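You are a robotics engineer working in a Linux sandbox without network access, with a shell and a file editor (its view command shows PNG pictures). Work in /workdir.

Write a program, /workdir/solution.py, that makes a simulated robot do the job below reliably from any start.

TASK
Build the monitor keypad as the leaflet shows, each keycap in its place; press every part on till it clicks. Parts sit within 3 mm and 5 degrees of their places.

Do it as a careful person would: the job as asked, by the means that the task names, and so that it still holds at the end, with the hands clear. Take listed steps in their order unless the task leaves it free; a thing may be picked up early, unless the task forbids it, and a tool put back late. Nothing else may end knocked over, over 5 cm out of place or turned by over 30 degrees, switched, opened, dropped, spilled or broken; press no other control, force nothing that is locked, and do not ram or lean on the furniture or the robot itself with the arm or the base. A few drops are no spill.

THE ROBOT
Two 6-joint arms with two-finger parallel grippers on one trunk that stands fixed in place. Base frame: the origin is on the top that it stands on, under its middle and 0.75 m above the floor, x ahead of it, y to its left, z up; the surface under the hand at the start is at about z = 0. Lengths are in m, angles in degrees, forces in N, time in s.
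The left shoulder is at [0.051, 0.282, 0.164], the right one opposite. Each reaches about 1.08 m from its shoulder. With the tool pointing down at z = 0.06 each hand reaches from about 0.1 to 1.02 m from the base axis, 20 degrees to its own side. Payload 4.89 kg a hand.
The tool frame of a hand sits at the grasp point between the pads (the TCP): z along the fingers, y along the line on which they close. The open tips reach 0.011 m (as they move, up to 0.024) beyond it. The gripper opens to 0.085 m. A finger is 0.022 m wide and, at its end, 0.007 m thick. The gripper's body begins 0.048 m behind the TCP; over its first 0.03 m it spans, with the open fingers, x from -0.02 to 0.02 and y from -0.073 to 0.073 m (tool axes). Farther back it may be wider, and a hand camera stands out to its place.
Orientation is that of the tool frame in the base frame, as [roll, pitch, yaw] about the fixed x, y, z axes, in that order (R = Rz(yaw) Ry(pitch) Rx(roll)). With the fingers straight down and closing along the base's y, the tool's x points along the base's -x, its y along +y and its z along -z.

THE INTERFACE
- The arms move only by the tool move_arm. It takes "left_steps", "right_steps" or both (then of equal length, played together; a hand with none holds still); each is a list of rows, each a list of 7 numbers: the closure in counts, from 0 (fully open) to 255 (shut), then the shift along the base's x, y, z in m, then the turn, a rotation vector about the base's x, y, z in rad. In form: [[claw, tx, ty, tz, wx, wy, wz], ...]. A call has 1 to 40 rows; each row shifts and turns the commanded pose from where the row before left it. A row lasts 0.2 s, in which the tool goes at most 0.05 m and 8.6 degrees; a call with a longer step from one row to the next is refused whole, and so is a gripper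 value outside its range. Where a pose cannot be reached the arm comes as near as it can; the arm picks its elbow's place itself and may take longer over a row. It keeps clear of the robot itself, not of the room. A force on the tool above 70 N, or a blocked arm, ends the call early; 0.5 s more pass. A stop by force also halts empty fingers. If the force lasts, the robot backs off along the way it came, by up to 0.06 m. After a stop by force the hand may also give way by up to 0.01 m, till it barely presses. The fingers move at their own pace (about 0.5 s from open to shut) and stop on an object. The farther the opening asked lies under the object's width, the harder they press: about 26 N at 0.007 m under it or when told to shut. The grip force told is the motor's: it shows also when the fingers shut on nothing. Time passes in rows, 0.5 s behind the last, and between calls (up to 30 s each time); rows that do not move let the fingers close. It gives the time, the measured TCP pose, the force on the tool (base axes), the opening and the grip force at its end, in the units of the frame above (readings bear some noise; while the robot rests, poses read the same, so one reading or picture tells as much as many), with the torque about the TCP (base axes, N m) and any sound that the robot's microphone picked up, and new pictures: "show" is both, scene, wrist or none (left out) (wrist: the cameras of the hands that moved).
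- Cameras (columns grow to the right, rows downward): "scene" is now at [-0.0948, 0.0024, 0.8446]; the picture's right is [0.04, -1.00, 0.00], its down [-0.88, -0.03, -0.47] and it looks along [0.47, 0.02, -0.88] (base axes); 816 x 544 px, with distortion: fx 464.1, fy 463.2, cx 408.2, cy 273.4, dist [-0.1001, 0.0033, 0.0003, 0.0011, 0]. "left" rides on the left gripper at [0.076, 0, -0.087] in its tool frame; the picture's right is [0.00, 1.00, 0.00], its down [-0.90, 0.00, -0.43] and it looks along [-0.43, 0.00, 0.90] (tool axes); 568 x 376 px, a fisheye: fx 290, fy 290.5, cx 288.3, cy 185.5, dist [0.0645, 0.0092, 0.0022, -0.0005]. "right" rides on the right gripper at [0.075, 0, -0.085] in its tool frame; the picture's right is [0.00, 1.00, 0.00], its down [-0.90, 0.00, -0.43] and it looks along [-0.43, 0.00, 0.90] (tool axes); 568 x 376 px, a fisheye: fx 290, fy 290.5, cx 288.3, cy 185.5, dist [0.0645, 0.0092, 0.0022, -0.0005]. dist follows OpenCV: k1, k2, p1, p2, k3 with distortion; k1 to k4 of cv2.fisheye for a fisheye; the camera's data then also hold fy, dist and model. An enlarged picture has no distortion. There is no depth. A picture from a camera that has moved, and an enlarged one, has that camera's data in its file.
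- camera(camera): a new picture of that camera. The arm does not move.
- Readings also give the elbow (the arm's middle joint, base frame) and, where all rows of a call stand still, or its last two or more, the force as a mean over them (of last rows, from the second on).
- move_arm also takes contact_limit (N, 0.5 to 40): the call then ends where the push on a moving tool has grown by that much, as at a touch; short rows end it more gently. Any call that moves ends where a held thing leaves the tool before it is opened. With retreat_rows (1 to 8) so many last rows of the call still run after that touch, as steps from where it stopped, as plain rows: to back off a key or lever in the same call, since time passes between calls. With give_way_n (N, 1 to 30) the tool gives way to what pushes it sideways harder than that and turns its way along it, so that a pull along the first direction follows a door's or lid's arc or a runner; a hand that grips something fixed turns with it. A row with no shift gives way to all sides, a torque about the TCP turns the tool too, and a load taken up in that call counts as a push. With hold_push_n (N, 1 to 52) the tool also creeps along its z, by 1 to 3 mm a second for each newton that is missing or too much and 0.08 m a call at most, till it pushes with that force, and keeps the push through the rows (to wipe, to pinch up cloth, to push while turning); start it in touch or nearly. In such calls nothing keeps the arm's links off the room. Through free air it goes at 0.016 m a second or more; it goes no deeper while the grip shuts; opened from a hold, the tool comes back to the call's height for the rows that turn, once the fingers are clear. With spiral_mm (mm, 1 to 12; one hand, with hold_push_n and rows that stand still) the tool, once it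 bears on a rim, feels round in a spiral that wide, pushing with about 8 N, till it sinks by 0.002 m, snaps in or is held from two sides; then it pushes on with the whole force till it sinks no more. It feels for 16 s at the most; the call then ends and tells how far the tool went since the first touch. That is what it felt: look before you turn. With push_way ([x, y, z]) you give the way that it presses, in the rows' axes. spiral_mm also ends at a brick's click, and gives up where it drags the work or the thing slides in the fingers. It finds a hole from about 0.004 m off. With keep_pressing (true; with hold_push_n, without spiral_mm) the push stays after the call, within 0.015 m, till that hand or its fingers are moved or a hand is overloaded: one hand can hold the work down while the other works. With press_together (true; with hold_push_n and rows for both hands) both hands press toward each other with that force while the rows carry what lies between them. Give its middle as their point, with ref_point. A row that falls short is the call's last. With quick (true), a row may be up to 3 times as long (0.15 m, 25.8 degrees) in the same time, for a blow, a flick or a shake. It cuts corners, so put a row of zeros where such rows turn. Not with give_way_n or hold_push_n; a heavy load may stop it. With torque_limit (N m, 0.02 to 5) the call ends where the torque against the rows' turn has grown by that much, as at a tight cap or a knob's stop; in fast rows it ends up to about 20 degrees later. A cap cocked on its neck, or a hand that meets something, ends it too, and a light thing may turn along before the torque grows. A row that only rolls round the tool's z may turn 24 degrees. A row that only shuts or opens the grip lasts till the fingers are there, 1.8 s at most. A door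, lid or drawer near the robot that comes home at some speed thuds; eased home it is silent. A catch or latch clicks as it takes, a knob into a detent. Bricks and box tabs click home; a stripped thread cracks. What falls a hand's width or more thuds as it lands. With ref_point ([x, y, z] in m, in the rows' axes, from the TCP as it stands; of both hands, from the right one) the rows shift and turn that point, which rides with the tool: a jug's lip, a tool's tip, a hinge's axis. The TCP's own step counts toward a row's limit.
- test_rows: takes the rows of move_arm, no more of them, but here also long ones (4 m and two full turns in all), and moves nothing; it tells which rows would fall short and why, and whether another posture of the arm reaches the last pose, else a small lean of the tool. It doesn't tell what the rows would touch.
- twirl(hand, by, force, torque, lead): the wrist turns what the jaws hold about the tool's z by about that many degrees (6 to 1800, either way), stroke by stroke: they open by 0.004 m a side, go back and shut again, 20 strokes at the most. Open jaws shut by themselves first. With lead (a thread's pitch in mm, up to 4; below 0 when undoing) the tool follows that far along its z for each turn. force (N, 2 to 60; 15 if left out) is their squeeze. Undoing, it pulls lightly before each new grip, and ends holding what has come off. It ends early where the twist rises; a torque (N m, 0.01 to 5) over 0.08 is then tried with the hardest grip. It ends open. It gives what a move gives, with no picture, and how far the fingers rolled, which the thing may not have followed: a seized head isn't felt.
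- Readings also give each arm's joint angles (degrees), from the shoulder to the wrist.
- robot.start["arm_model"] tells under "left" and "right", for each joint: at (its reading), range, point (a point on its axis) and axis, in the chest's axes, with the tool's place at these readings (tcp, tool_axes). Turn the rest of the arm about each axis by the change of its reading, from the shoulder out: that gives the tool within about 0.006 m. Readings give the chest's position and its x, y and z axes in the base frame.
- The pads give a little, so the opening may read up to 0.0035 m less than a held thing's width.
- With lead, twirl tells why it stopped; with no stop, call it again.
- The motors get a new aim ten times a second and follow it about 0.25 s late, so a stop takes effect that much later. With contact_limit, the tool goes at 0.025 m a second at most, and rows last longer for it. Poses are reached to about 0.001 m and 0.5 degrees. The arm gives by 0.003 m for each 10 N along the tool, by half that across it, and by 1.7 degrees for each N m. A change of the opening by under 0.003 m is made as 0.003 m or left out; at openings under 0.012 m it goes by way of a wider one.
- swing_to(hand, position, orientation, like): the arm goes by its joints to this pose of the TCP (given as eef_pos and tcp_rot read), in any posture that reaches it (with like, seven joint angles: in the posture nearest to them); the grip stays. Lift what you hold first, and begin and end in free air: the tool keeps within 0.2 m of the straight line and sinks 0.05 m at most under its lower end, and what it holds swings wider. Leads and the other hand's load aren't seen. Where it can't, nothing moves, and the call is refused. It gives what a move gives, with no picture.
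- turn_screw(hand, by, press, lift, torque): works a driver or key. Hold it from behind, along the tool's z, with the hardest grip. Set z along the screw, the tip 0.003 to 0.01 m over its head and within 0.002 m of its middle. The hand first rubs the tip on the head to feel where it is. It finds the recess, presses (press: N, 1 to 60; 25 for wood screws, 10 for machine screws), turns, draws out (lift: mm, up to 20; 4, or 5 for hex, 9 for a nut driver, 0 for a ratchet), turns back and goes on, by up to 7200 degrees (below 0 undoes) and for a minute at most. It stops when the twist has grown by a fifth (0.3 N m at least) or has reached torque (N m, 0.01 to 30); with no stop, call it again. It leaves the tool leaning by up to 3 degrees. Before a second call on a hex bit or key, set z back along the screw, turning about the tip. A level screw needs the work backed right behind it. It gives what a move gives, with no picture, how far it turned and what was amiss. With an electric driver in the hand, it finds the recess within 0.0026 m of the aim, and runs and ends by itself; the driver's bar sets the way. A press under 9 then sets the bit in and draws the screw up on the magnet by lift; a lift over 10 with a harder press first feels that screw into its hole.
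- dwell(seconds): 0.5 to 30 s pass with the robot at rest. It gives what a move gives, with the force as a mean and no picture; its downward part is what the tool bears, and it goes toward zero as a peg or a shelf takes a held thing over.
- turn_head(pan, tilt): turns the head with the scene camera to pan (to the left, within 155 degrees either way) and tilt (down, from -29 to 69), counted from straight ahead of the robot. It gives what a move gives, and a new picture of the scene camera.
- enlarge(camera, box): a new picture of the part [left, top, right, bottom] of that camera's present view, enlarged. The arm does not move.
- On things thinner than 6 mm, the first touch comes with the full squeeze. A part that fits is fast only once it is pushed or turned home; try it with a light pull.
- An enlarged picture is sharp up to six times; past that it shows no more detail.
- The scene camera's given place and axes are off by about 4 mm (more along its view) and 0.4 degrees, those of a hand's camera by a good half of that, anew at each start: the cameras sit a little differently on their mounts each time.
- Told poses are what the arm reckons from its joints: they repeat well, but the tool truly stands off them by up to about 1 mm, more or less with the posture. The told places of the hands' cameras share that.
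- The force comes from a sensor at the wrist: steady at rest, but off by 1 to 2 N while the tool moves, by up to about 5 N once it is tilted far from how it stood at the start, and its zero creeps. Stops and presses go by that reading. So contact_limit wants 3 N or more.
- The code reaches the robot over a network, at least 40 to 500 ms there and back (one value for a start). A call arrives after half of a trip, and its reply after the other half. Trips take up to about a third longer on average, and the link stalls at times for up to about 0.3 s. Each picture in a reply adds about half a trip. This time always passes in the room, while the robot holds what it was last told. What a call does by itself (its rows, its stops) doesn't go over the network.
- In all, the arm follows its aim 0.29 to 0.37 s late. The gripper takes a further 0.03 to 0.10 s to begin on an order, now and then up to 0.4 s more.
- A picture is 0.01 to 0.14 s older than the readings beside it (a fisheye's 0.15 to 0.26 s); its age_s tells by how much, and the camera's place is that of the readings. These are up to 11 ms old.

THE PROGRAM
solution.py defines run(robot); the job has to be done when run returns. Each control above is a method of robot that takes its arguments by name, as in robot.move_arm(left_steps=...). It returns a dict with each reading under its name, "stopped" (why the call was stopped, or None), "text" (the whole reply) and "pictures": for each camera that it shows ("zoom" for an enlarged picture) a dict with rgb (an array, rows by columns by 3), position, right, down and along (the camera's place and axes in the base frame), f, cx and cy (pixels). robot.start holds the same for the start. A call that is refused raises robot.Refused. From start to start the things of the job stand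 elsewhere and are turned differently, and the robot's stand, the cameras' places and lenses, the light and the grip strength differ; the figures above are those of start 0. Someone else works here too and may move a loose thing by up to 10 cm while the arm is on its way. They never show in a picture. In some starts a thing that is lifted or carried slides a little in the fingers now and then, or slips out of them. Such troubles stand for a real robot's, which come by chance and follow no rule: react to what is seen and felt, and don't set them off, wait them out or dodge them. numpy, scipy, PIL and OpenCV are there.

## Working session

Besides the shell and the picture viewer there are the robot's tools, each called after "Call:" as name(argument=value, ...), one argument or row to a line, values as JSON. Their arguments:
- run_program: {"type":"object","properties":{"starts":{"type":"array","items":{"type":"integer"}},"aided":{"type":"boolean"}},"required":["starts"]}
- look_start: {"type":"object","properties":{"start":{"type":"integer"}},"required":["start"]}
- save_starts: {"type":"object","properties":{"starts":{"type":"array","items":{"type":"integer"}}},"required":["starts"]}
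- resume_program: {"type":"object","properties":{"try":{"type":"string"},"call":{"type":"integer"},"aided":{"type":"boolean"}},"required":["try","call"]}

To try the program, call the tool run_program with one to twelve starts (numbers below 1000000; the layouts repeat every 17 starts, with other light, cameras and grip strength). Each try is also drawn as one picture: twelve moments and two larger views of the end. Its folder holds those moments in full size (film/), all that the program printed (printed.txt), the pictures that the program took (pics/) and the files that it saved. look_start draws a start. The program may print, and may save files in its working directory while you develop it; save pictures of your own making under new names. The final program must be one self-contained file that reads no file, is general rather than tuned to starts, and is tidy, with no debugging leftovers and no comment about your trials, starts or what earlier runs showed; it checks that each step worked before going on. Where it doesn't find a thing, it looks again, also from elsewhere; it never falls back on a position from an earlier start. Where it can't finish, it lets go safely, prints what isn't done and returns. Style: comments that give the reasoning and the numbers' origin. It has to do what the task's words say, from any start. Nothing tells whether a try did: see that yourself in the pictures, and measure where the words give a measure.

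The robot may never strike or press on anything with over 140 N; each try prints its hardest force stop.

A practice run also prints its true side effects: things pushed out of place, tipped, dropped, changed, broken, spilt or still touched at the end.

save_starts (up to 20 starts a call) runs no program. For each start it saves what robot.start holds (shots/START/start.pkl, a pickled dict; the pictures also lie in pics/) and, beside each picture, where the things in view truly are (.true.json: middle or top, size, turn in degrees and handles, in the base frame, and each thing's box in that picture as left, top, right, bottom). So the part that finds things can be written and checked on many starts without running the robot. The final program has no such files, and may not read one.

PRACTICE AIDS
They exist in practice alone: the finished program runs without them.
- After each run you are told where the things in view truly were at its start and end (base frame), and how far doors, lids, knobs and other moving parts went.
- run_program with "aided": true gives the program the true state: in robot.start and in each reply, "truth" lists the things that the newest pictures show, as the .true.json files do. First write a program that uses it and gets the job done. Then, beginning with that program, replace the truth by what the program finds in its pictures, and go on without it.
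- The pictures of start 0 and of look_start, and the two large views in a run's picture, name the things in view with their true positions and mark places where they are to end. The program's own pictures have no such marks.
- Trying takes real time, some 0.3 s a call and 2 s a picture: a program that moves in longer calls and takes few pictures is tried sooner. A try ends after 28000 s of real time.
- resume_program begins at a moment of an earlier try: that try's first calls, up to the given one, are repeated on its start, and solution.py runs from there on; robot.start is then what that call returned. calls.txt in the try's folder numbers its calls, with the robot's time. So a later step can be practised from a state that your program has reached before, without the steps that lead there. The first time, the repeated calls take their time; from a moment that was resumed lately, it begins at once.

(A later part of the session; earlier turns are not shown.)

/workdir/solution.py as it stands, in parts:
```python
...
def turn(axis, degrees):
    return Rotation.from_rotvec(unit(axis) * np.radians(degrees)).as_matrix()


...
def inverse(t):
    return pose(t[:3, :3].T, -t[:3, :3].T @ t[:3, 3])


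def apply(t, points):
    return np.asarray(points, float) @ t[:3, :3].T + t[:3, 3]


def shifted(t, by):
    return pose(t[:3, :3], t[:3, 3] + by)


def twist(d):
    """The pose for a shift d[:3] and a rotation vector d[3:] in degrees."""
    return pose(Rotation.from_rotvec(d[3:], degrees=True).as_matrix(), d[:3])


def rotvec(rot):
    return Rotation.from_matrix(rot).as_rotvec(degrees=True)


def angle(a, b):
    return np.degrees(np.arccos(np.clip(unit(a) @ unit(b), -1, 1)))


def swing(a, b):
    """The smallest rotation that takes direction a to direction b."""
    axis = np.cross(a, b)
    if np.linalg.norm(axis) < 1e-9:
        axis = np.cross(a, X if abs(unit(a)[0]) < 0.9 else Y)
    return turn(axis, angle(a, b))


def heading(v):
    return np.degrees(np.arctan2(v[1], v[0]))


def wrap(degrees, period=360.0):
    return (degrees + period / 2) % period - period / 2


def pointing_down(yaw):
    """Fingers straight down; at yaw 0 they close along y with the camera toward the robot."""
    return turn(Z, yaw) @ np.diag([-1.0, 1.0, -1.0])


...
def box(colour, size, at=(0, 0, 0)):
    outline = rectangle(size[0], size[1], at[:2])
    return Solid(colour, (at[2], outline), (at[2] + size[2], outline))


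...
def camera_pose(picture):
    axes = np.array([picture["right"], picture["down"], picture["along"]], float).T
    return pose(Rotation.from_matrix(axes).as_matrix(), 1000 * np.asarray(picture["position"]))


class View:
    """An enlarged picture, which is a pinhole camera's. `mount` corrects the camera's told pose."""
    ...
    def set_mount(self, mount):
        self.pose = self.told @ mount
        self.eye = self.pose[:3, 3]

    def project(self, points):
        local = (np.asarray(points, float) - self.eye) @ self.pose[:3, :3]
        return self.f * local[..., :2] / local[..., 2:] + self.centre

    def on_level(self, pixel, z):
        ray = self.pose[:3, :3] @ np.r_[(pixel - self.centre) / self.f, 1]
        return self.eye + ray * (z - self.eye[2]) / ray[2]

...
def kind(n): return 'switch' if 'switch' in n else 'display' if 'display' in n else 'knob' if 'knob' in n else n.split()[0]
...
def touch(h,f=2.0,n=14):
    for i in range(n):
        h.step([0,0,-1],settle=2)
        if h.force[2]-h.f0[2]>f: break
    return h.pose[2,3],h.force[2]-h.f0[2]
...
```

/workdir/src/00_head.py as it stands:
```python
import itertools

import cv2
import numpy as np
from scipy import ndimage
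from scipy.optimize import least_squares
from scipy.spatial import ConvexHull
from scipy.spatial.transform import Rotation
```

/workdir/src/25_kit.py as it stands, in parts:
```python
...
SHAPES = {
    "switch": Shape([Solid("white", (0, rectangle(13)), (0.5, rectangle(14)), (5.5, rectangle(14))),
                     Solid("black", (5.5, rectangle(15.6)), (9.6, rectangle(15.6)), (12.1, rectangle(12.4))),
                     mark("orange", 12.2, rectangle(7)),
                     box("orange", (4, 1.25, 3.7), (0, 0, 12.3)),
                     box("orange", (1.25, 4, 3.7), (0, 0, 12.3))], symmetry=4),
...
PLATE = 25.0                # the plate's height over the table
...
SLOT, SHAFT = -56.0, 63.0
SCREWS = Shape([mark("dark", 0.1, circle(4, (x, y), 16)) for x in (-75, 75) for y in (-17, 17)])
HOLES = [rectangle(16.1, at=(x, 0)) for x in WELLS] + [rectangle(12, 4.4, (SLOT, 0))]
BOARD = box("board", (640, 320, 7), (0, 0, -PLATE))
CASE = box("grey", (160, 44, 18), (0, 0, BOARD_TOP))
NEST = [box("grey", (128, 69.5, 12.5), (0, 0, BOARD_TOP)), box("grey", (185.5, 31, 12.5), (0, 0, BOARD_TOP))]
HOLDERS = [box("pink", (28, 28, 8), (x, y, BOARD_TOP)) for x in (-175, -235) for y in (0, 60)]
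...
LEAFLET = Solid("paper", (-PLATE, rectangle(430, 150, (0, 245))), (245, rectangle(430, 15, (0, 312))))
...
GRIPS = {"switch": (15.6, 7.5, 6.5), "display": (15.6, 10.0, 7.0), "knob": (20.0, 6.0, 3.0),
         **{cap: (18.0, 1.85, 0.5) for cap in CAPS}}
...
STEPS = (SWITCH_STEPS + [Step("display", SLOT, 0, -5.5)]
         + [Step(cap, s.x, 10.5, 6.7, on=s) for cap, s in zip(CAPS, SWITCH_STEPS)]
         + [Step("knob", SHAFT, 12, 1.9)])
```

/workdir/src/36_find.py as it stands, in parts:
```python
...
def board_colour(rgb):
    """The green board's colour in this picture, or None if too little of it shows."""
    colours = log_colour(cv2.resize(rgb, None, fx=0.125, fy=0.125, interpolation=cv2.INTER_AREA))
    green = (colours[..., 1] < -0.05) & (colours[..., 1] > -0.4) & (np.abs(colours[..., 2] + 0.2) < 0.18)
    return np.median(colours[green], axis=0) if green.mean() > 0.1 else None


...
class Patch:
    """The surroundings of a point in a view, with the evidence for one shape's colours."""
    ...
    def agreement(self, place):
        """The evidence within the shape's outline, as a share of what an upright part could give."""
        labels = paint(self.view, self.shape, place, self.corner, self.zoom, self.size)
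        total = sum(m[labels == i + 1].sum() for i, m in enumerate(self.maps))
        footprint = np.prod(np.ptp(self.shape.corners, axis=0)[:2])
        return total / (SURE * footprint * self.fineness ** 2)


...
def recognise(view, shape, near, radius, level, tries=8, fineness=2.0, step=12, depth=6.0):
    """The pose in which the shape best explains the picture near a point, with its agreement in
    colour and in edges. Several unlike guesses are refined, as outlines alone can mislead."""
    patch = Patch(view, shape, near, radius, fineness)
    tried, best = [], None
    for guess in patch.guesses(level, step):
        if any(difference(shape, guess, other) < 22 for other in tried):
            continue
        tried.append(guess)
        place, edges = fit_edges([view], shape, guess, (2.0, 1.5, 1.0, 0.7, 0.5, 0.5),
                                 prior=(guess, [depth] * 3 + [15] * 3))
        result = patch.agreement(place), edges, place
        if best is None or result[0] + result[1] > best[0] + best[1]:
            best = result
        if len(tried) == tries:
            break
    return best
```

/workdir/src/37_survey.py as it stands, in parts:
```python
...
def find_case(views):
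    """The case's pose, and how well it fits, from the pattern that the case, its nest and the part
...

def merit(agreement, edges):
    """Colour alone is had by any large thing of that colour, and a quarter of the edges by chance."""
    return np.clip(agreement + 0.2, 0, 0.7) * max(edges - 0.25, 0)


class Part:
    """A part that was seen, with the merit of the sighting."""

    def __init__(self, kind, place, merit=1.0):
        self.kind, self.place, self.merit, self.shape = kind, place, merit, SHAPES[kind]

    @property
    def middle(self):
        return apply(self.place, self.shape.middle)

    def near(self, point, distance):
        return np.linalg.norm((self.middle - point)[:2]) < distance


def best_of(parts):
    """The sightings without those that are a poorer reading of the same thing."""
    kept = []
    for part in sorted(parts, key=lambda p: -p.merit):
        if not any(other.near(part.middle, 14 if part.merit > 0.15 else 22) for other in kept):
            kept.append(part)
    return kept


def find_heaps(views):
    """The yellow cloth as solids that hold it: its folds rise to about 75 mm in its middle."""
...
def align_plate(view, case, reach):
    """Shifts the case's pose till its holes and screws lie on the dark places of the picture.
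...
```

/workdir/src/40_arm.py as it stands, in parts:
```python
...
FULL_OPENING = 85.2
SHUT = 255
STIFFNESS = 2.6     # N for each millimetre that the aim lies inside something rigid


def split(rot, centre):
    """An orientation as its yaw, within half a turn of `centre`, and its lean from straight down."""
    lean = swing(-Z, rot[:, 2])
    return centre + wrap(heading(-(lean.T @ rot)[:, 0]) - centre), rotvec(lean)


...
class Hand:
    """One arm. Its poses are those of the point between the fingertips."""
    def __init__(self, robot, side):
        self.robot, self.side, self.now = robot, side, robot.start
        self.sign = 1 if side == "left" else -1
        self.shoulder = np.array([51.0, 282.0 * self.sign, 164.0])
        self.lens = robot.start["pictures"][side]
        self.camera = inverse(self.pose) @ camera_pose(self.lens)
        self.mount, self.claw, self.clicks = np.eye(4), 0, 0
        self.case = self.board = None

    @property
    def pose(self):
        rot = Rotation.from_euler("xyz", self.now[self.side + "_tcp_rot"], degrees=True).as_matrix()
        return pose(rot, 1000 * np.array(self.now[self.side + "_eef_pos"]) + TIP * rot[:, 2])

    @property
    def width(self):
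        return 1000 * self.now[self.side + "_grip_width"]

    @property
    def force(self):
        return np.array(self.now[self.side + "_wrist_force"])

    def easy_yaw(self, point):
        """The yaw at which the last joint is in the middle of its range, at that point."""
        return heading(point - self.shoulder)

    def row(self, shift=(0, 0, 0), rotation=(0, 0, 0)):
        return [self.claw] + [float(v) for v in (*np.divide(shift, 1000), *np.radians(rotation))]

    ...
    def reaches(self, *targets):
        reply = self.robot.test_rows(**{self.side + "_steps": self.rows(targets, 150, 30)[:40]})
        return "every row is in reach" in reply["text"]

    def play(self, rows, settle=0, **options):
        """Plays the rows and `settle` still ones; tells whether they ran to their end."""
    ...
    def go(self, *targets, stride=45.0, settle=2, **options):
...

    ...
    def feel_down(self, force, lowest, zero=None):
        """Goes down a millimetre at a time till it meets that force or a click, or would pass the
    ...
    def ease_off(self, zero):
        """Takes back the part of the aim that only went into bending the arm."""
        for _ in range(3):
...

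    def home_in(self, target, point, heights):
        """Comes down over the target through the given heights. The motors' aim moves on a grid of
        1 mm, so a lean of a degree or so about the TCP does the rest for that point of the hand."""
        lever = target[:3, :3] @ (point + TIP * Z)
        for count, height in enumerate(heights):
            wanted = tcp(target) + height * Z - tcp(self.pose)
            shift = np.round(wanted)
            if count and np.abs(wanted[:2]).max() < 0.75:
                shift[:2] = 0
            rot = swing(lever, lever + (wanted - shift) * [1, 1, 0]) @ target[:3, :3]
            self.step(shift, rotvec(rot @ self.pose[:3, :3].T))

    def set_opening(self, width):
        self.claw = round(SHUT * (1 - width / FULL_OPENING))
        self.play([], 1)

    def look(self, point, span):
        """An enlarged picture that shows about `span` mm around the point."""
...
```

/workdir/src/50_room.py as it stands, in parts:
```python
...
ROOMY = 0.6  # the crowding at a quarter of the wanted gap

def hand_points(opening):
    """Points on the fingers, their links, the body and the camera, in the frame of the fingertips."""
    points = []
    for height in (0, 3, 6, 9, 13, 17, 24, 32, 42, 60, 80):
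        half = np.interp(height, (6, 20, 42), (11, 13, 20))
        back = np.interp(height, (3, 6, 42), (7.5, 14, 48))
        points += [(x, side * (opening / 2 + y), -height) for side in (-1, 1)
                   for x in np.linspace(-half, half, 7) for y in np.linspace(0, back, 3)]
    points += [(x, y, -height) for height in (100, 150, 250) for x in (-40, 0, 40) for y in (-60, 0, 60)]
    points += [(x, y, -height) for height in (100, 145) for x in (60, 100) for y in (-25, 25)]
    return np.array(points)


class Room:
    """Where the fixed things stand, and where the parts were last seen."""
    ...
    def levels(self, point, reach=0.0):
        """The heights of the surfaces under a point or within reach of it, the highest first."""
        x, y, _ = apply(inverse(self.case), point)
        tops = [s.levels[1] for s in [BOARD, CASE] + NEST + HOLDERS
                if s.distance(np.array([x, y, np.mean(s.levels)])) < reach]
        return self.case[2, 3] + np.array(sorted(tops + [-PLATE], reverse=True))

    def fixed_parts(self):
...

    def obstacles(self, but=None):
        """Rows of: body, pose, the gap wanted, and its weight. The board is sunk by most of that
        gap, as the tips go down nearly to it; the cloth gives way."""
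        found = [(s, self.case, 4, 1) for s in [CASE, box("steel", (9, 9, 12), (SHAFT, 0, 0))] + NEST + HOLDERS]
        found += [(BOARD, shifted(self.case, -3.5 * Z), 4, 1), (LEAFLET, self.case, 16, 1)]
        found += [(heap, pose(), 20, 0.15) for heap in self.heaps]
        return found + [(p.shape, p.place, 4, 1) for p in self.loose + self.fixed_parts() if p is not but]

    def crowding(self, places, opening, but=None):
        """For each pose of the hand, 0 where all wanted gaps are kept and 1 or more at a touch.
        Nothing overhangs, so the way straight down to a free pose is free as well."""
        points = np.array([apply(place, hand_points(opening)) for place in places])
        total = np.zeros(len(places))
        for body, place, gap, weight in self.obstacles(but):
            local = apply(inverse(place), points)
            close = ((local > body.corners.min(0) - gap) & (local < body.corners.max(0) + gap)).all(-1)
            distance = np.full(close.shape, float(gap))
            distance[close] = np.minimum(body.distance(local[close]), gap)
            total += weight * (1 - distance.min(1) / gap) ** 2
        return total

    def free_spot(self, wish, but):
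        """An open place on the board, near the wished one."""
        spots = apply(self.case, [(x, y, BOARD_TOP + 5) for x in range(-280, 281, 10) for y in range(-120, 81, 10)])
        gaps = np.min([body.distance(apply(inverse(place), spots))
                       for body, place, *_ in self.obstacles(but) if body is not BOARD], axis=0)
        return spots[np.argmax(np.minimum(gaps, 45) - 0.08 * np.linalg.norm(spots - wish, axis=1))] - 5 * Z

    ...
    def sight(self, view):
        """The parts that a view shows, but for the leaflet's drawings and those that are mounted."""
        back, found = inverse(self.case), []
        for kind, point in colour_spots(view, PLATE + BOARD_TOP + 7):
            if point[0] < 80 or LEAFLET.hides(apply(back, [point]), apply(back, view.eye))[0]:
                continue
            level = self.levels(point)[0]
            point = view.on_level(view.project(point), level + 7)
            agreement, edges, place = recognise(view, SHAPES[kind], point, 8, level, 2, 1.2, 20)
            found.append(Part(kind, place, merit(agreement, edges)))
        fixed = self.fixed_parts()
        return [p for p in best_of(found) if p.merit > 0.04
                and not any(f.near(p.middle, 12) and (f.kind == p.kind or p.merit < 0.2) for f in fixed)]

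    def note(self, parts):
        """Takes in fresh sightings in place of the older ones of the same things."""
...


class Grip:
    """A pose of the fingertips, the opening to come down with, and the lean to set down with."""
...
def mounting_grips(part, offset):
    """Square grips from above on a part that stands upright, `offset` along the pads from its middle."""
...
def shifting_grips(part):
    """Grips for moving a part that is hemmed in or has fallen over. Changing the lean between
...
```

```bash
cd /workdir && python3 - <<'E'
s=open('src/00_head.py').read()
s=s.replace("import itertools","import functools\nimport itertools")
open('src/00_head.py','w').write(s)
s=open('src/50_room.py').read()
s=s.replace("def hand_points(opening):","@functools.lru_cache\ndef hand_points(opening):")
s=s.replace("def crowding(self, places, opening, but=None):","def crowding(self, grips, but=None):").replace("For each pose of the hand, 0","For each grip, 0")
s=s.replace("""        points = np.array([apply(place, hand_points(opening)) for place in places])
        total = np.zeros(len(places))""","""        points = np.array([apply(grip.place, hand_points(grip.opening)) for grip in grips])
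        total = np.zeros(len(grips))""")
s=s.replace("""        found += [(BOARD, shifted(self.case, -3.5 * Z), 4, 1), (LEAFLET, self.case, 16, 1)]
        found += [(heap""","""        found += [(floor, shifted(self.case, -3.5 * Z), 4, 1) for floor in (BOARD, TABLE)]
        found += [(LEAFLET, self.case, 16, 1)] + [(heap""").replace("The board is sunk by most of that\n        gap, as the tips go down nearly to it;","Board and table are sunk by most\n        of that gap, as the tips go down nearly to them;")
s=s.replace("if body is not BOARD]","if body not in (BOARD, TABLE)]")
s=s.replace("for s in [BOARD, CASE] + NEST + HOLDERS\n","for s in [TABLE, BOARD, CASE] + NEST + HOLDERS\n").replace("sorted(tops + [-PLATE], reverse=True)","sorted(tops, reverse=True)")
s=s.replace("""            agreement, edges, place = recognise(view, SHAPES[kind], point, 8, level, 2, 1.2, 20)
            found.append(Part(kind, place, merit(agreement, edges)))
        fixed = self.fixed_parts()
        return [p for p in best_of(found) if p.merit > 0.04
                and not any(f.near(p.middle, 12) and (f.kind == p.kind or p.merit < 0.2) for f in fixed)]
""","""            found.append(Part(kind, *recognise(view, SHAPES[kind], point, 8, level, 2, 1.2, 20)))
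        fixed = self.fixed_parts()
        return [p for p in best_of(found)
                if not any(f.near(p.middle, 12) and (f.kind == p.kind or p.merit < 0.15) for f in fixed)]
""")
s=s.replace('''    def obstacles(self''','''    def settled(self, part, view):
        """The part's pose, given that it rests on something, and mostly upright. That is surer
        than the depth and tilt that a picture gives."""
        shape, rot = part.shape, part.place[:3, :3]
        upright = angle(rot[:, 2], Z) < 7
        if upright:
            rot = swing(rot[:, 2], Z) @ rot
        below = ((shape.corners - shape.middle) @ rot[2]).min()
        heights = self.levels(part.middle, 12) - below
        height = heights[np.abs(heights - part.middle[2]).argmin()]
        if abs(height - part.middle[2]) > 4:
            height = part.middle[2]
        place = pose(rot, view.on_level(view.project(part.middle), height) - rot @ shape.middle)
        if upright:
            place, _ = fit_edges([view], shape, place, prior=(place, [5, 5, 0.05, 0.02, 0.02, 5]))
        return place

    def obstacles(self''')
open('src/50_room.py','w').write(s)
s=open('src/37_survey.py').read()
a=s.index("def merit("); b=s.index("    @property\n    def middle")
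s=s[:a]+'''class Part:
    """A part that was seen, with its agreement in colour and in edges."""

    def __init__(self, kind, place, agreement=1.0, edges=1.0):
        self.kind, self.shape, self.place, self.fit = kind, SHAPES[kind], place, agreement + edges
        # Colour alone is had by any large thing of that colour, and a quarter of the edges by chance.
        self.merit = np.clip(agreement + 0.2, 0, 0.7) * max(edges - 0.25, 0)

'''+s[b:]
s=s.replace("for part in sorted(parts, key=lambda p: -p.merit):\n        if not any(","for part in sorted(parts, key=lambda p: -p.fit):\n        if part.merit > 0.04 and not any(").replace("other.near(part.middle, 14 if part.merit > 0.15 else 22) for other in kept)","other.near(part.middle, 14 if part.merit > 0.15 else 22)\n                                         for other in kept)")
open('src/37_survey.py','w').write(s)
s=open('src/36_find.py').read()
s=s.replace("""        result = patch.agreement(place), edges, place
        if best is None or result[0] + result[1] > best[0] + best[1]:""","""        result = place, patch.agreement(place), edges
        if best is None or sum(result[1:]) > sum(best[1:]):""")
open('src/36_find.py','w').write(s)
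s=open('src/25_kit.py').read()
s=s.replace('BOARD = box("board"','TABLE = box("grey", (4000, 4000, 30), (0, 0, -PLATE - 30))\nBOARD = box("board"')
open('src/25_kit.py','w').write(s)
E
cat > src/60_job.py <<'E'


# ---------------------------------------------------------------- the job

LOOKING, CARRYING = 85.0, 60.0  # heights of the fingertips; the finished keypad is 43 mm high
PARKED = 336.0                  # over the leaflet's top, and out of the scene camera's way
UPRIGHT_IN_HAND = pointing_down(0)
PRESS_LIMIT = 22.0              # N; the parts click at 12 to 16


class Setback(Exception):
    """Something that calls for another look and another attempt."""


class Job:
    def __init__(self, robot):
        self.robot, self.hands = robot, [Hand(robot, side) for side in ("left", "right")]
        self.room = None
        self.hand = None        # the hand that is out over the board; the other one is parked
        self.carried = None     # the part in it, with its pose in the hand's frame
        self.scene_error = np.zeros(3)
        self.stale = False      # whether something has moved since the last survey
        self.misses = []        # sightings that a closer look did not bear out
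        self.blocked = []       # grips at which the fingers met something

    # ------------------------------------------------------------ moving about

    def way(self, target, height):
        ends = [shifted(p, max(height - p[2, 3], 0) * Z) for p in (self.hand.pose, target)]
        return [ends[0], *map(self.room.back_from_leaflet, ends), ends[1], target]

    def travel(self, target, height=LOOKING):
        if not self.hand.go(*self.way(target, height)):
            raise Setback("stopped on the way: " + self.hand.now["stopped"])
        if np.linalg.norm(self.hand.pose[:3, 3] - target[:3, 3]) > 4:
            raise Setback("the arm fell short")

    def use(self, hand):
        """Parks the hand that is out, unless it is this one."""
        if self.hand not in (None, hand):
            self.travel(self.hand.parking)
        self.hand = hand
        if hand is not None and hand.case is not None:
            self.room.case = hand.case

    # ------------------------------------------------------------ finding things

    def scene_views(self, pan=0):
        """Six enlarged pictures that together show the work top."""
        self.use(None)
        lens = self.robot.turn_head(pan=pan, tilt=62)["pictures"]["scene"]
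        size, views = np.array(lens["rgb"].shape[1::-1]), []
        for point in itertools.product((480, 220), (290, 0, -290), (10,)):
            x, y, z = apply(inverse(camera_pose(lens)), point)
            flat = np.array([x, y]) / z
            pixel = lens["f"] * flat * (1 + lens["dist"][0] * flat @ flat) + [lens["cx"], lens["cy"]]
            pixel = np.clip(pixel, size / 8, size * 7 / 8)
            zoom = self.robot.enlarge(camera="scene", box=[int(v) for v in (*(pixel - size / 8), *(pixel + size / 8))])
            picture = zoom["pictures"]["zoom"]
            views.append(View(picture, told=shifted(camera_pose(picture), -self.scene_error)))
        board = board_colour(np.vstack([view.rgb for view in views]))
        if board is None:
            raise Setback("the board is not in sight")
        for view in views:
            view.board = board
        return views

    def survey(self, views):
        self.room.heaps, self.room.loose = find_heaps(views), []
        self.room.note([part for view in views for part in self.room.sight(view)])
        self.stale = False

    def sweep(self, kind):
        """Looks over the top with the hands, also into the corners that the shoulders hide."""
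        for hand in self.hands:
            self.use(hand)
            for x, y in ((330, 230), (330, 60)):
                above = pose(pointing_down(-90 * hand.sign), (x, y * hand.sign, 170))
                hand.claw = 0
                if hand.reaches(*self.way(above, LOOKING)):
                    self.travel(above)
                    for dx, dy in itertools.product((-170, 0, 170), (-30, 90)):
                        self.room.note(self.room.sight(hand.look(above[:3, 3] + (dx, dy * hand.sign, -160), 230)))
            if self.best_sighting(kind)[0] > 0.15:
                return

    def best_sighting(self, kind):
        def trust(part):
            doubts = sum(miss.kind == kind and miss.near(part.middle, 15) for miss in self.misses)
            return part.merit * 0.3 ** doubts

        return max([(0, None)] + [(trust(p), p) for p in self.room.loose if p.kind == kind], key=lambda t: t[0])

    def seek(self, kind):
        if self.stale or self.best_sighting(kind)[0] < 0.04:
            self.survey(self.scene_views())
        if self.best_sighting(kind)[0] < 0.04:
            self.sweep(kind)
        part = self.best_sighting(kind)[1]
        if part is None:
            raise Setback("it is nowhere in sight")
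        return part

    def set_up(self, pan):
        """Finds the case and the parts, and brings each hand, its camera and the case into one frame."""
        views = self.scene_views(pan)
        score, rough = find_case(views)
        if score < 0.55:
            raise Setback("the case is not in sight")
        self.room = Room(rough)
        for hand in self.hands[::-1]:
            self.use(hand)
            self.calibrate_hand()
        error = (rough[:3, 3] - self.room.case[:3, 3]) * (1, 1, 0)
        self.scene_error = self.scene_error + error
        for view in views:
            view.told = shifted(view.told, -error)
            view.set_mount(np.eye(4))
        self.survey(views)

    def calibrate_hand(self):
        hand, views = self.hand, []
        case, hand.mount, hand.claw = self.room.case, np.eye(4), SHUT * 2 // 3
        across = heading(case[:3, 0]) + 90
        across = hand.easy_yaw(case[:3, 3]) + wrap(across - hand.easy_yaw(case[:3, 3]), 180)
        for yaw in (across, across + 90 * hand.sign, across - 90 * hand.sign):
            rot = pointing_down(yaw)
            self.travel(pose(rot, case[:3, 3] + 51 * Z - 20 * rot[:, 0]), CARRYING)
            views.append(hand.look(case[:3, 3], 230))
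            if len(views) == 1:
                seen, _ = align_plate(views[0], case, 24)
                middle = views[0].on_level(views[0].project(seen[:3, 3]), case[2, 3])
                case = pose(turn(Z, heading(seen[:3, 0])), middle)
        hand.claw = SHUT
        self.travel(pose(rot, apply(case, (SLOT + 5, 0, 6))), CARRYING)
        case[2, 3] = hand.touch(case[2, 3] - 6)
        hand.go(shifted(hand.pose, 30 * Z))
        hand.mount, case, error = calibrate(views, case)
        if error > 0.35 or abs(case[2, 3] - PLATE) > 4:
            raise Setback("the case does not look as it should")
        hand.case = self.room.case = case
        hand.board = board_colour(views[0].rgb)

    # ------------------------------------------------------------ taking a part

    def look_at(self, part):
        """Goes over the part with a hand that can reach it, and finds it and its neighbours anew."""
        side = part.middle[1] - self.room.case[1, 3] + (110 * self.hand.sign if self.hand else 0)
        for hand in self.hands if side > 0 else self.hands[::-1]:
            self.use(hand)
            hand.claw = 0
            above = [pose(pointing_down(hand.easy_yaw(part.middle) + yaw), (*part.middle[:2], LOOKING))
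                     for yaw in (0, 60, -60, 120, -120)]
            above = next((p for p in above if not self.room.crowding([Grip(p, 86)])[0] > ROOMY
                          and hand.reaches(*self.way(p, LOOKING), shifted(p, -75 * Z))), None)
            if above is not None:
                break
        else:
            self.misses.append(part)
            raise Setback("it lies out of reach")
        self.travel(above)
        view = hand.look(part.middle, 130)
        self.room.loose.remove(part)
        around = self.room.sight(view)
        self.room.note(around)
        near = min([p.middle for p in around if p.kind == part.kind and p.merit > 0.1] or [part.middle],
                   key=lambda middle: np.linalg.norm(middle - part.middle))
        found = Part(part.kind, *recognise(view, part.shape, near, 12, self.room.levels(near)[0]))
        if found.merit < 0.07 or any(p.fit > found.fit and p.kind != found.kind and p.near(found.middle, 10)
                                     for p in around):
            self.misses.append(part)
            self.stale = True
            raise Setback("it is not where it was seen")
        found.place = self.room.settled(found, view)
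        self.room.note([found])
        return found, view

    def first_in_reach(self, grips, part, most=np.inf, height=LOOKING):
        """The best of the grips that the arm reaches, if its crowding is below `most`."""
        hand, costs = self.hand, []
        for grip, crowding in zip(grips, self.room.crowding(grips, part) if grips else ()):
            twisted = abs(wrap(split(grip.place[:3, :3], 0)[0] - hand.easy_yaw(part.middle)))
            tried = sum(np.allclose(grip.place, other, atol=4) and angle(grip.place[:3, 1], other[:3, 1]) < 10
                        for other in self.blocked)
            if crowding + tried < most and twisted < 160:
                costs.append((grip.cost + 2 * crowding + tried + (twisted / 250) ** 2, grip))
        for _, grip in sorted(costs, key=lambda c: c[0])[:25]:
            if hand.reaches(*self.way(grip.place, height)):
                return grip
        return None

    def take(self, part, grip, first_view):
        hand, shape = self.hand, part.shape
        hand.claw = hand.counts(grip.opening)
        self.travel(shifted(grip.place, 25 * Z))
        view = hand.look(part.middle, 60)
        place, edges = fit_edges([first_view, view], shape, part.place, (2.0, 1.4, 1.0, 0.6, 0.4),
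                                 (part.place, [4, 4, 4, 6, 6, 6]))
        closer = Part(part.kind, place, Patch(view, shape, part.middle, 4, 2.0).agreement(place), edges)
        if closer.merit < 0.04:
            self.stale = True
            raise Setback("it has moved")
        closer.place = self.room.settled(closer, view)
        spin = turn(Z, rotvec(closer.place[:3, :3] @ part.place[:3, :3].T)[2])
        target = pose(spin, closer.middle) @ shifted(grip.place, -part.middle)
        zero = hand.force[2]
        if not hand.go(shifted(target, 6 * Z), stride=3, contact_limit=4):
            self.blocked.append(grip.place)
            raise Setback("the fingers met something")
        hand.home_in(target, np.zeros(3), (4, 2, 0))
        hand.ease_off(zero + 2)
        hand.set_opening(0)
        self.room.loose.remove(part)
        held = inverse(hand.pose) @ closer.place
        if hand.width < 8 or grip.lean is None and abs(hand.width - GRIPS[part.kind][0]) > 1.8:
            hand.set_opening(grip.opening)
            self.stale = True
            raise Setback("the fingers did not get it")
        self.carried = Part(part.kind, held if grip.lean is not None else pose(UPRIGHT_IN_HAND, held[:3, 3] * (1, 0, 1)))
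        hand.go(shifted(hand.pose, 20 * Z), stride=15, settle=0)

    def set_down(self, lean=0):
        """Puts the carried part on an open place of the board."""
        hand, part = self.hand, self.carried
        spot = self.room.free_spot(np.array([330, 130 * hand.sign, 0]))
        opening, grips = 2 * np.ceil(hand.width / 2 + 4), []
        for yaw in hand.easy_yaw(spot) + np.arange(-135, 136, 45):
            rot = pointing_down(yaw) @ turn(Y, lean)
            points = np.vstack([apply(part.place, part.shape.corners), hand_points(opening)]) @ rot.T
            at = np.r_[(spot - rot @ part.middle)[:2], spot[2] - points[:, 2].min()]
            grips.append(Grip(pose(rot, at), opening))
        grip = self.first_in_reach(grips, Part(part.kind, pose(at=spot)), height=CARRYING)
        if grip is None:
            raise Setback("there is no place to set it down")
        self.travel(shifted(grip.place, 9 * Z), CARRYING)
        zero = hand.force[2]
        hand.feel_down(1.5, grip.place[2, 3] + 0.3)
        hand.ease_off(zero)
        self.release(opening)
        self.room.note([Part(part.kind, pose(at=spot))])

    def release(self, opening):
        self.hand.set_opening(opening)
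        self.carried = None
        self.hand.go(shifted(self.hand.pose, 18 * Z), stride=10)

    def fetch(self, step):
        """Takes a part so that it can be mounted, first moving it into the open or upright if need be."""
        for _ in range(5):
            part, view = self.look_at(self.seek(step.kind))
            grip = (self.first_in_reach(list(mounting_grips(part, step.offset)), part, ROOMY)
                    or self.first_in_reach(list(shifting_grips(part)), part))
            if grip is None:
                raise Setback("no grip on it is in reach")
            self.take(part, grip, view)
            if grip.lean is None:
                return
            self.set_down(grip.lean)
        raise Setback("it does not come to stand upright")

    # ------------------------------------------------------------ mounting it

    def look_in_hand(self):
        """Finds how the part sits between the pads: it may have rolled as they shut, or slid since."""
        hand, part, fits = self.hand, self.carried, []
        if hand.width < 8:
            raise Setback("it slipped out of the fingers")
        view = hand.look(apply(hand.pose, part.middle), 52)
        for slides, pitches in (((0, -1.5, 1.5), (0,)), ((-3, 0, 3, 5, 7), (-12, 0, 12))):
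            for slide, pitch, roll in itertools.product(slides, pitches, (0, -8, 8)):
                guess = (hand.pose @ pose(at=part.middle) @ twist([0, 0, slide, roll, pitch, 0])
                         @ shifted(part.place, -part.middle))
                fits.append(fit_edges([view], part.shape, guess, (1.6, 1.0, 0.6, 0.5), (guess, [2, 2, 1.5, 5, 5, 5])))
            place, edges = max(fits, key=lambda f: f[1])
            if edges > 0.55:
                break
        part.place = inverse(hand.pose) @ place
        roll, pitch, _ = rotvec(part.place[:3, :3] @ UPRIGHT_IN_HAND.T)
        if edges < 0.4 or abs(roll) > 13 or abs(pitch) > 15:
            raise Setback("it sits badly in the fingers")
        # A pitch of a few degrees is within the picture's error, and the part rights itself from it.
        return pose(twist([0, 0, 0, roll, pitch - np.clip(pitch, -3, 3), 0])[:3, :3] @ UPRIGHT_IN_HAND, part.place[:3, 3])

    def look_at_case(self, end):
        """The case has a millimetre of play in its nest, so its screws are found anew each time."""
        hand = self.hand
        view = hand.look(apply(hand.case, (75 * end, 0, 0)), 70)
        case, edges = fit_edges([view], SCREWS, hand.case, (2.5, 1.6, 1.0, 0.6, 0.4, 0.4),
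                                (hand.case, [3, 3, 0.2, 0.05, 0.05, 0.5]))
        if edges > 0.6:
            hand.case = self.room.case = case

    def push_in(self, step):
        """Brings the carried part into its place and pushes. A keycap is only set on its stem."""
        hand = self.hand
        self.travel(hand.case @ shifted(step.seat, (step.travel + 10) * Z) @ inverse(self.carried.place), CARRYING)
        # Where a rim stops it, the picture's error is the likely cause: mostly along the pads.
        for aside in ((0, 0), (0.7, 0), (-0.7, 0), (0, 0.6), (0, -0.6)):
            held = self.look_in_hand()
            self.look_at_case(step.end)
            home = hand.case @ step.seat @ pose(at=(*aside, 0)) @ inverse(held)
            mouth = shifted(home, step.travel * Z)
            hand.go(shifted(mouth, 8 * Z))
            zero, clicks = hand.force[2], hand.clicks
            hand.home_in(mouth, held[:3, 3], (6, 4, 2))
            hand.feel_down(4 if step.on else PRESS_LIMIT, home[2, 3] - 2, zero)
            if step.on and hand.clicks == clicks:
                hand.feel_down(8, home[2, 3] + 2.8, zero)
            entered = hand.clicks > clicks or hand.pose[2, 3] - home[2, 3] < (3.5 if step.on else 2.0)
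            hand.ease_off(zero)
            if entered:
                self.release(hand.width + 6)
                return
            hand.go(shifted(mouth, 10 * Z), stride=5)
        raise Setback("it does not go in")

    def tap_home(self, step):
        """Clicks a part home with the shut fingertips. A switch gives way to about the same force
        as a keycap needs, and would sink under a slow push; a short stroke clicks the cap first."""
        hand = self.hand
        top = hand.case @ pose(step.seat[:3, :3] @ UPRIGHT_IN_HAND, (step.x + abs(step.offset), 0, step.top))
        hand.set_opening(0)
        hand.go(shifted(top, 7 * Z))
        clicks, height = hand.clicks, hand.touch(top[2, 3] - 5)
        for stroke in (13, 14, 16) if step.on else (10, 11, 12, 13, 15):
            if hand.clicks > clicks or height < top[2, 3] - 4:
                break
            hand.play([hand.row(-stroke * Z), hand.row((stroke + 2) * Z)], 2)
            height = hand.touch(top[2, 3] - 5)
        hand.go(shifted(top, 12 * Z), stride=10)
        hand.set_opening(30)
        return height - top[2, 3]

    def inspect(self, step):
        """The part at its place as the picture shows it."""
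        hand, shape = self.hand, SHAPES[step.kind]
        seat = hand.case @ step.seat
        view = hand.look(apply(seat, shape.middle), 60)
        place, edges = max((fit_edges([view], shape, guess, (1.6, 1.0, 0.6, 0.5), (guess, [0.7, 0.7, 3, 4, 4, 3]))
                            for guess in (shifted(seat, rise * Z) for rise in (0, -2, 2, 4))), key=lambda f: f[1])
        return Part(step.kind, place, Patch(view, shape, apply(seat, shape.middle), 6, 2.0).agreement(place), edges)

    def mount(self, step):
        self.fetch(step)
        clicks = self.hand.clicks
        self.push_in(step)
        if self.hand.clicks == clicks:
            self.tap_home(step)
        part = self.inspect(step)
        if self.hand.clicks == clicks:
            self.stale = True
            self.room.note([part])
            raise Setback("it did not click")
        self.room.mounted.append(step)

    def recover(self):
        """Ends a failed attempt with nothing in the hand."""
        if self.carried and self.hand.width > 8:
            try:
                self.set_down()
            except (Setback, self.robot.Refused):
                self.hand.go(shifted(self.hand.pose, -80 * Z), stride=3, contact_limit=3)
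                self.release(self.hand.width + 8)
                self.stale = True
        elif self.carried:
            self.carried, self.stale = None, True

    def attempt(self, name, action, arguments):
        """Tries the action with one argument after the other till it works."""
        for argument in arguments:
            try:
                action(argument)
                return True
            except (Setback, self.robot.Refused) as setback:
                print(f"{name}: {setback}")
                self.recover()
        return False

    def build(self):
        for hand in self.hands:
            hand.go(shifted(hand.pose, (PARKED - hand.pose[2, 3]) * Z), hand.parking)
        if not self.attempt("case", self.set_up, (0, 8, -8)):
            return
        for step in STEPS:
            if step.on is None or step.on in self.room.mounted:
                self.attempt(step, self.mount, [step] * 8)


def run(robot):
    job = Job(robot)
    try:
        job.build()
    finally:
        job.attempt("parking", job.use, [None] * 2)
    left = [str(step) for step in STEPS if job.room is None or step not in job.room.mounted]
    print("Not done: " + ", ".join(left) if left else "The keypad is built.")
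E
python3 - <<'E'
s=open('/workdir/src/40_arm.py').read()
s=s.replace("        self.case = self.board = None\n","        self.case = self.board = None\n        self.parking = pose(pointing_down(0), (450, 360 * self.sign, PARKED))\n")
s=s.replace("SHUT = 255\n","SHUT = 255\nPARKED = 336.0      # over the leaflet's top, and out of the scene camera's way\n")
s=s.replace("""    def set_opening(self, width):
        self.claw = round(SHUT * (1 - width / FULL_OPENING))
""","""    @staticmethod
    def counts(width):
        return round(SHUT * (1 - width / FULL_OPENING))

    def set_opening(self, width):
        self.claw = self.counts(width)
""")
s=s.replace("    def home_in(",'''    def touch(self, lowest):
        """Feels for the surface below, and ends resting on it without force. Gives its height."""
        zero = self.force[2]
        self.feel_down(2, lowest)
        height = self.pose[2, 3]
        self.ease_off(zero)
        return height

    def home_in(''')
open('/workdir/src/40_arm.py','w').write(s)
s=open('/workdir/src/60_job.py').read()
s=s.replace("PARKED = 336.0                  # over the leaflet's top, and out of the scene camera's way\n","")
open('/workdir/src/60_job.py','w').write(s)
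E
cat > dev/hook.py <<'E'


# ---- development only
import pickle, time as _time, traceback
np.set_printoptions(precision=1, suppress=True, linewidth=200)
LOG=[]; OUT=[]; _print=print
def log(*a): OUT.append(' '.join(str(x) for x in a))
def print(*a): log('!!',*a); _print(*a)
def keep(tag,v,items=()):
    LOG.append((tag,dict(rgb=cv2.imencode('.jpg',v.rgb.astype(np.uint8),[cv2.IMWRITE_JPEG_QUALITY,96,cv2.IMWRITE_JPEG_SAMPLING_FACTOR,cv2.IMWRITE_JPEG_SAMPLING_FACTOR_444])[1],told=v.told,pose=v.pose,f=v.f,c=v.centre,board=getattr(v,'board',None)),items))
def hook(cls,name,after=None,before=None):
    f=getattr(cls,name)
    def g(self,*a,**k):
        if before: before(self,*a,**k)
        r=f(self,*a,**k)
        if after: after(self,r,*a,**k)
        return r
    setattr(cls,name,g)
S={'calls':0,'trace':None}
def _look(h,v,*a): S['view']=v; keep('look',v,[])
hook(Hand,'look',_look)
def _play(h,r,*a,**k):
    S['calls']+=1
    if h.now['stopped']: log('   STOP',h.now['stopped'],h.pose[:3,3],h.force,'w %.1f'%h.width)
    if h.now.get('heard') and h.now['heard']!='snap': log('   HEARD',h.now['heard'])
    if S['trace'] is not None: S['trace'].append((h.pose[2,3],h.force[2],h.now.get('heard')))
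hook(Hand,'play',_play)
def tag(t,items): LOG[-1]=(t,LOG[-1][1],items)
def pd(p): return '%s %s tilt %.0f fit %.2f merit %.2f'%(p.kind,p.middle,angle(p.place[:3,2],Z),p.fit,p.merit)
def _sv(j,r,views):
    for v in views: keep('tile',v,[])
    log('survey t=%.0f'%j.hands[0].now['time_s'],' '.join('%s(%.0f,%.0f)%.2f'%(p.kind[:2],*p.middle[:2],p.merit) for p in j.room.loose),'heaps',len(j.room.heaps))
hook(Job,'survey',_sv)
_cal=calibrate
def calibrate(v,c):
    r=_cal(v,c); log('calib',r[0][:3,3],rotvec(r[0][:3,:3]),r[1][:3,3],'%.1f err %.2f'%(heading(r[1][:3,0]),r[2])); return r
hook(Job,'mount',before=lambda j,s: log('==',s,'picture',len(LOG)))
def _la(j,r,p): tag('wide',[(r[0].kind,r[0].place)]); log('  ',j.hand.side,'sees',pd(r[0]),'off',r[0].middle[:2]-p.middle[:2])
hook(Job,'look_at',_la)
_settled=Room.settled
def settled(room,part,view):
    r=_settled(room,part,view); S['settle']=(part.fit,part.merit,apply(r,part.shape.middle)-part.middle,angle(part.place[:3,2],Z)); tag('close',[(part.kind,r)]); return r
Room.settled=settled
def _tk0(j,p,g,v):
    if g.lean is not None: log('   shifting grip: yaw %.0f lean %.0f -> %.0f cost %.2f crowd %.2f open %d'%(split(g.place[:3,:3],0)[0],np.degrees(np.arcsin(g.place[2,0])),g.lean,g.cost,j.room.crowding([g],p)[0],g.opening))
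    S['crowd']=j.room.crowding([g],p)[0]
hook(Job,'take',lambda j,r,p,g,v: log('   took w %.1f crowd %.2f held'%(j.hand.width,S['crowd']),j.carried.place[:3,3],'close fit %.2f %.2f settle %s tilt %.1f'%S['settle']),_tk0)
hook(Job,'set_down',lambda j,r,*a: log('   set down at',j.hand.pose[:3,3]))
_fe=fit_edges
def fit_edges(*a,**k):
    r=_fe(*a,**k); S['best']=max(S.get('best',0),r[1]); return r
_lih=Job.look_in_hand
def look_in_hand(j):
    S['best']=0; before=j.carried.place[:3,3].copy()
    try: return _lih(j)
    finally:
        p=j.carried
        if j.hand.width>8: tag('hand',[(p.kind,j.hand.pose@p.place)])
        log('   in hand d',p.place[:3,3]-before,'rot',rotvec(p.place[:3,:3]@UPRIGHT_IN_HAND.T),'edges %.2f w %.1f'%(S['best'],j.hand.width))
Job.look_in_hand=look_in_hand
def tr(ref): 
    t=S['trace']; S['trace']=None; return ' '.join('%.1f:%.0f%s'%(z-ref,f,'*' if h else '') for z,f,h in t if f>1.5 or h)
def _pi0(j,s): S['trace']=[]
def _pi1(j,r,s): log('   push',tr(j.hand.case[2,3]+s.seat[2,3]+S['heldz']))
hook(Job,'look_at_case',lambda j,r,e: S.update(heldz=j.carried.place[2,3]))
hook(Job,'push_in',_pi1,_pi0)
hook(Job,'tap_home',lambda j,r,s: log('   tap -> %.1f'%r,tr(j.hand.case[2,3]+s.top)),_pi0)
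def _in(j,p,s):
    tag('after',[(p.kind,p.place)]); d=inverse(j.hand.case@s.seat)@p.place; log('   inspect',d[:3,3],rotvec(d[:3,:3]),'fit %.2f merit %.2f'%(p.fit,p.merit))
hook(Job,'inspect',_in)
_run=run
def run(robot):
    t0=_time.process_time()
    try: _run(robot)
    finally:
        _print('cpu %.0f s'%(_time.process_time()-t0))
        pickle.dump(LOG,open('log.pkl','wb')); open('log.txt','w').write('\n'.join(OUT)+'\n')
E
cat src/*.py dev/hook.py > solution.py && python3 -m pyflakes solution.py 2>&1 | head; python3 -c "
import runpy; g=runpy.run_path('solution.py'); print([str(s) for s in g['STEPS']])"
```

```text
python3.13: No module named pyflakes
['switch at key 1', 'switch at key 2', 'switch at key 3', 'switch at key 4', 'display', 'yellow keycap at key 1', 'blue keycap at key 2', 'green keycap at key 3', 'red keycap at key 4', 'knob']
```

Call:
run_program(
  starts=[34],
)

```text
start 34: the program ran to its end; ended at 704 s after 461 calls; force stops 0; side effects: none; picture: runs/018_start34/film.png
truly, at the start (base frame, m): black key switch middle [0.472, 0.247, 0.015], turned 97.0 degrees; black key switch middle [0.477, 0.101, 0.015], turned -78.0 degrees; black key switch middle [0.229, 0.026, 0.015], turned -125.0 degrees; black key switch middle [0.291, 0.17, 0.015], turned 18.0 degrees; yellow keycap middle [0.253, -0.217, 0.012], turned -117.0 degrees; blue keycap middle [0.425, -0.115, 0.012], turned 30.0 degrees; green keycap middle [0.428, -0.25, 0.012], turned -95.0 degrees; red keycap middle [0.301, -0.136, 0.012], turned -75.0 degrees; blue display module middle [0.24, 0.117, 0.015], turned -38.0 degrees; black volume knob middle [0.304, -0.295, 0.015], turned -38.0 degrees; feet carton middle [0.638, -0.435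, 0.025], turned -83.0 degrees; leaflet middle [0.6, 0.01, 0.133], turned -89.0 degrees; ribbons carton middle [0.618, -0.555, 0.025], turned -88.0 degrees; bezel clips carton middle [0.638, 0.345, 0.021], turned -96.0 degrees; yellow cloth middle [0.354, 0.422, 0.022], its own corners [[0.244, 0.391, 0.001], [0.367, 0.385, 0.001], [0.398, 0.503, 0.001], [0.325, 0.368, 0.022]], 18% lying open; hinges carton middle [0.628, 0.465, 0.026], turned -93.0 degrees
truly, at the end (base frame, m): black key switch middle [0.329, -0.022, 0.026], turned -180.0 degrees; black key switch middle [0.329, -0.003, 0.027], turned -180.0 degrees; black key switch middle [0.329, -0.041, 0.027], turned 0.0 degrees; black key switch middle [0.329, 0.017, 0.026], turned -90.0 degrees; yellow keycap middle [0.329, 0.017, 0.035], turned 90.0 degrees; blue keycap middle [0.329, -0.003, 0.036], turned -90.0 degrees; green keycap middle [0.329, -0.021, 0.035], turned 0.0 degrees; red keycap middle [0.329, -0.041, 0.036], turned 1.0 degrees; blue display module middle [0.329, 0.05, 0.027], turned -90.0 degrees; black volume knob middle [0.329, -0.068, 0.035], turned 41.0 degrees; yellow cloth middle [0.354, 0.422, 0.022], its own corners [[0.244, 0.391, 0.001], [0.367, 0.385, 0.001], [0.398, 0.503, 0.001], [0.325, 0.368, 0.022]], 18% lying open; bezel clips carton middle [0.638, 0.345, 0.021], turned -96.0 degrees; feet carton middle [0.638, -0.435, 0.025], turned -83.0 degrees; hinges carton middle [0.628, 0.465, 0.026], turned -93.0 degrees; ribbons carton middle [0.618, -0.555, 0.025], turned -88.0 degrees
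The keypad is built.
cpu 25 s
```

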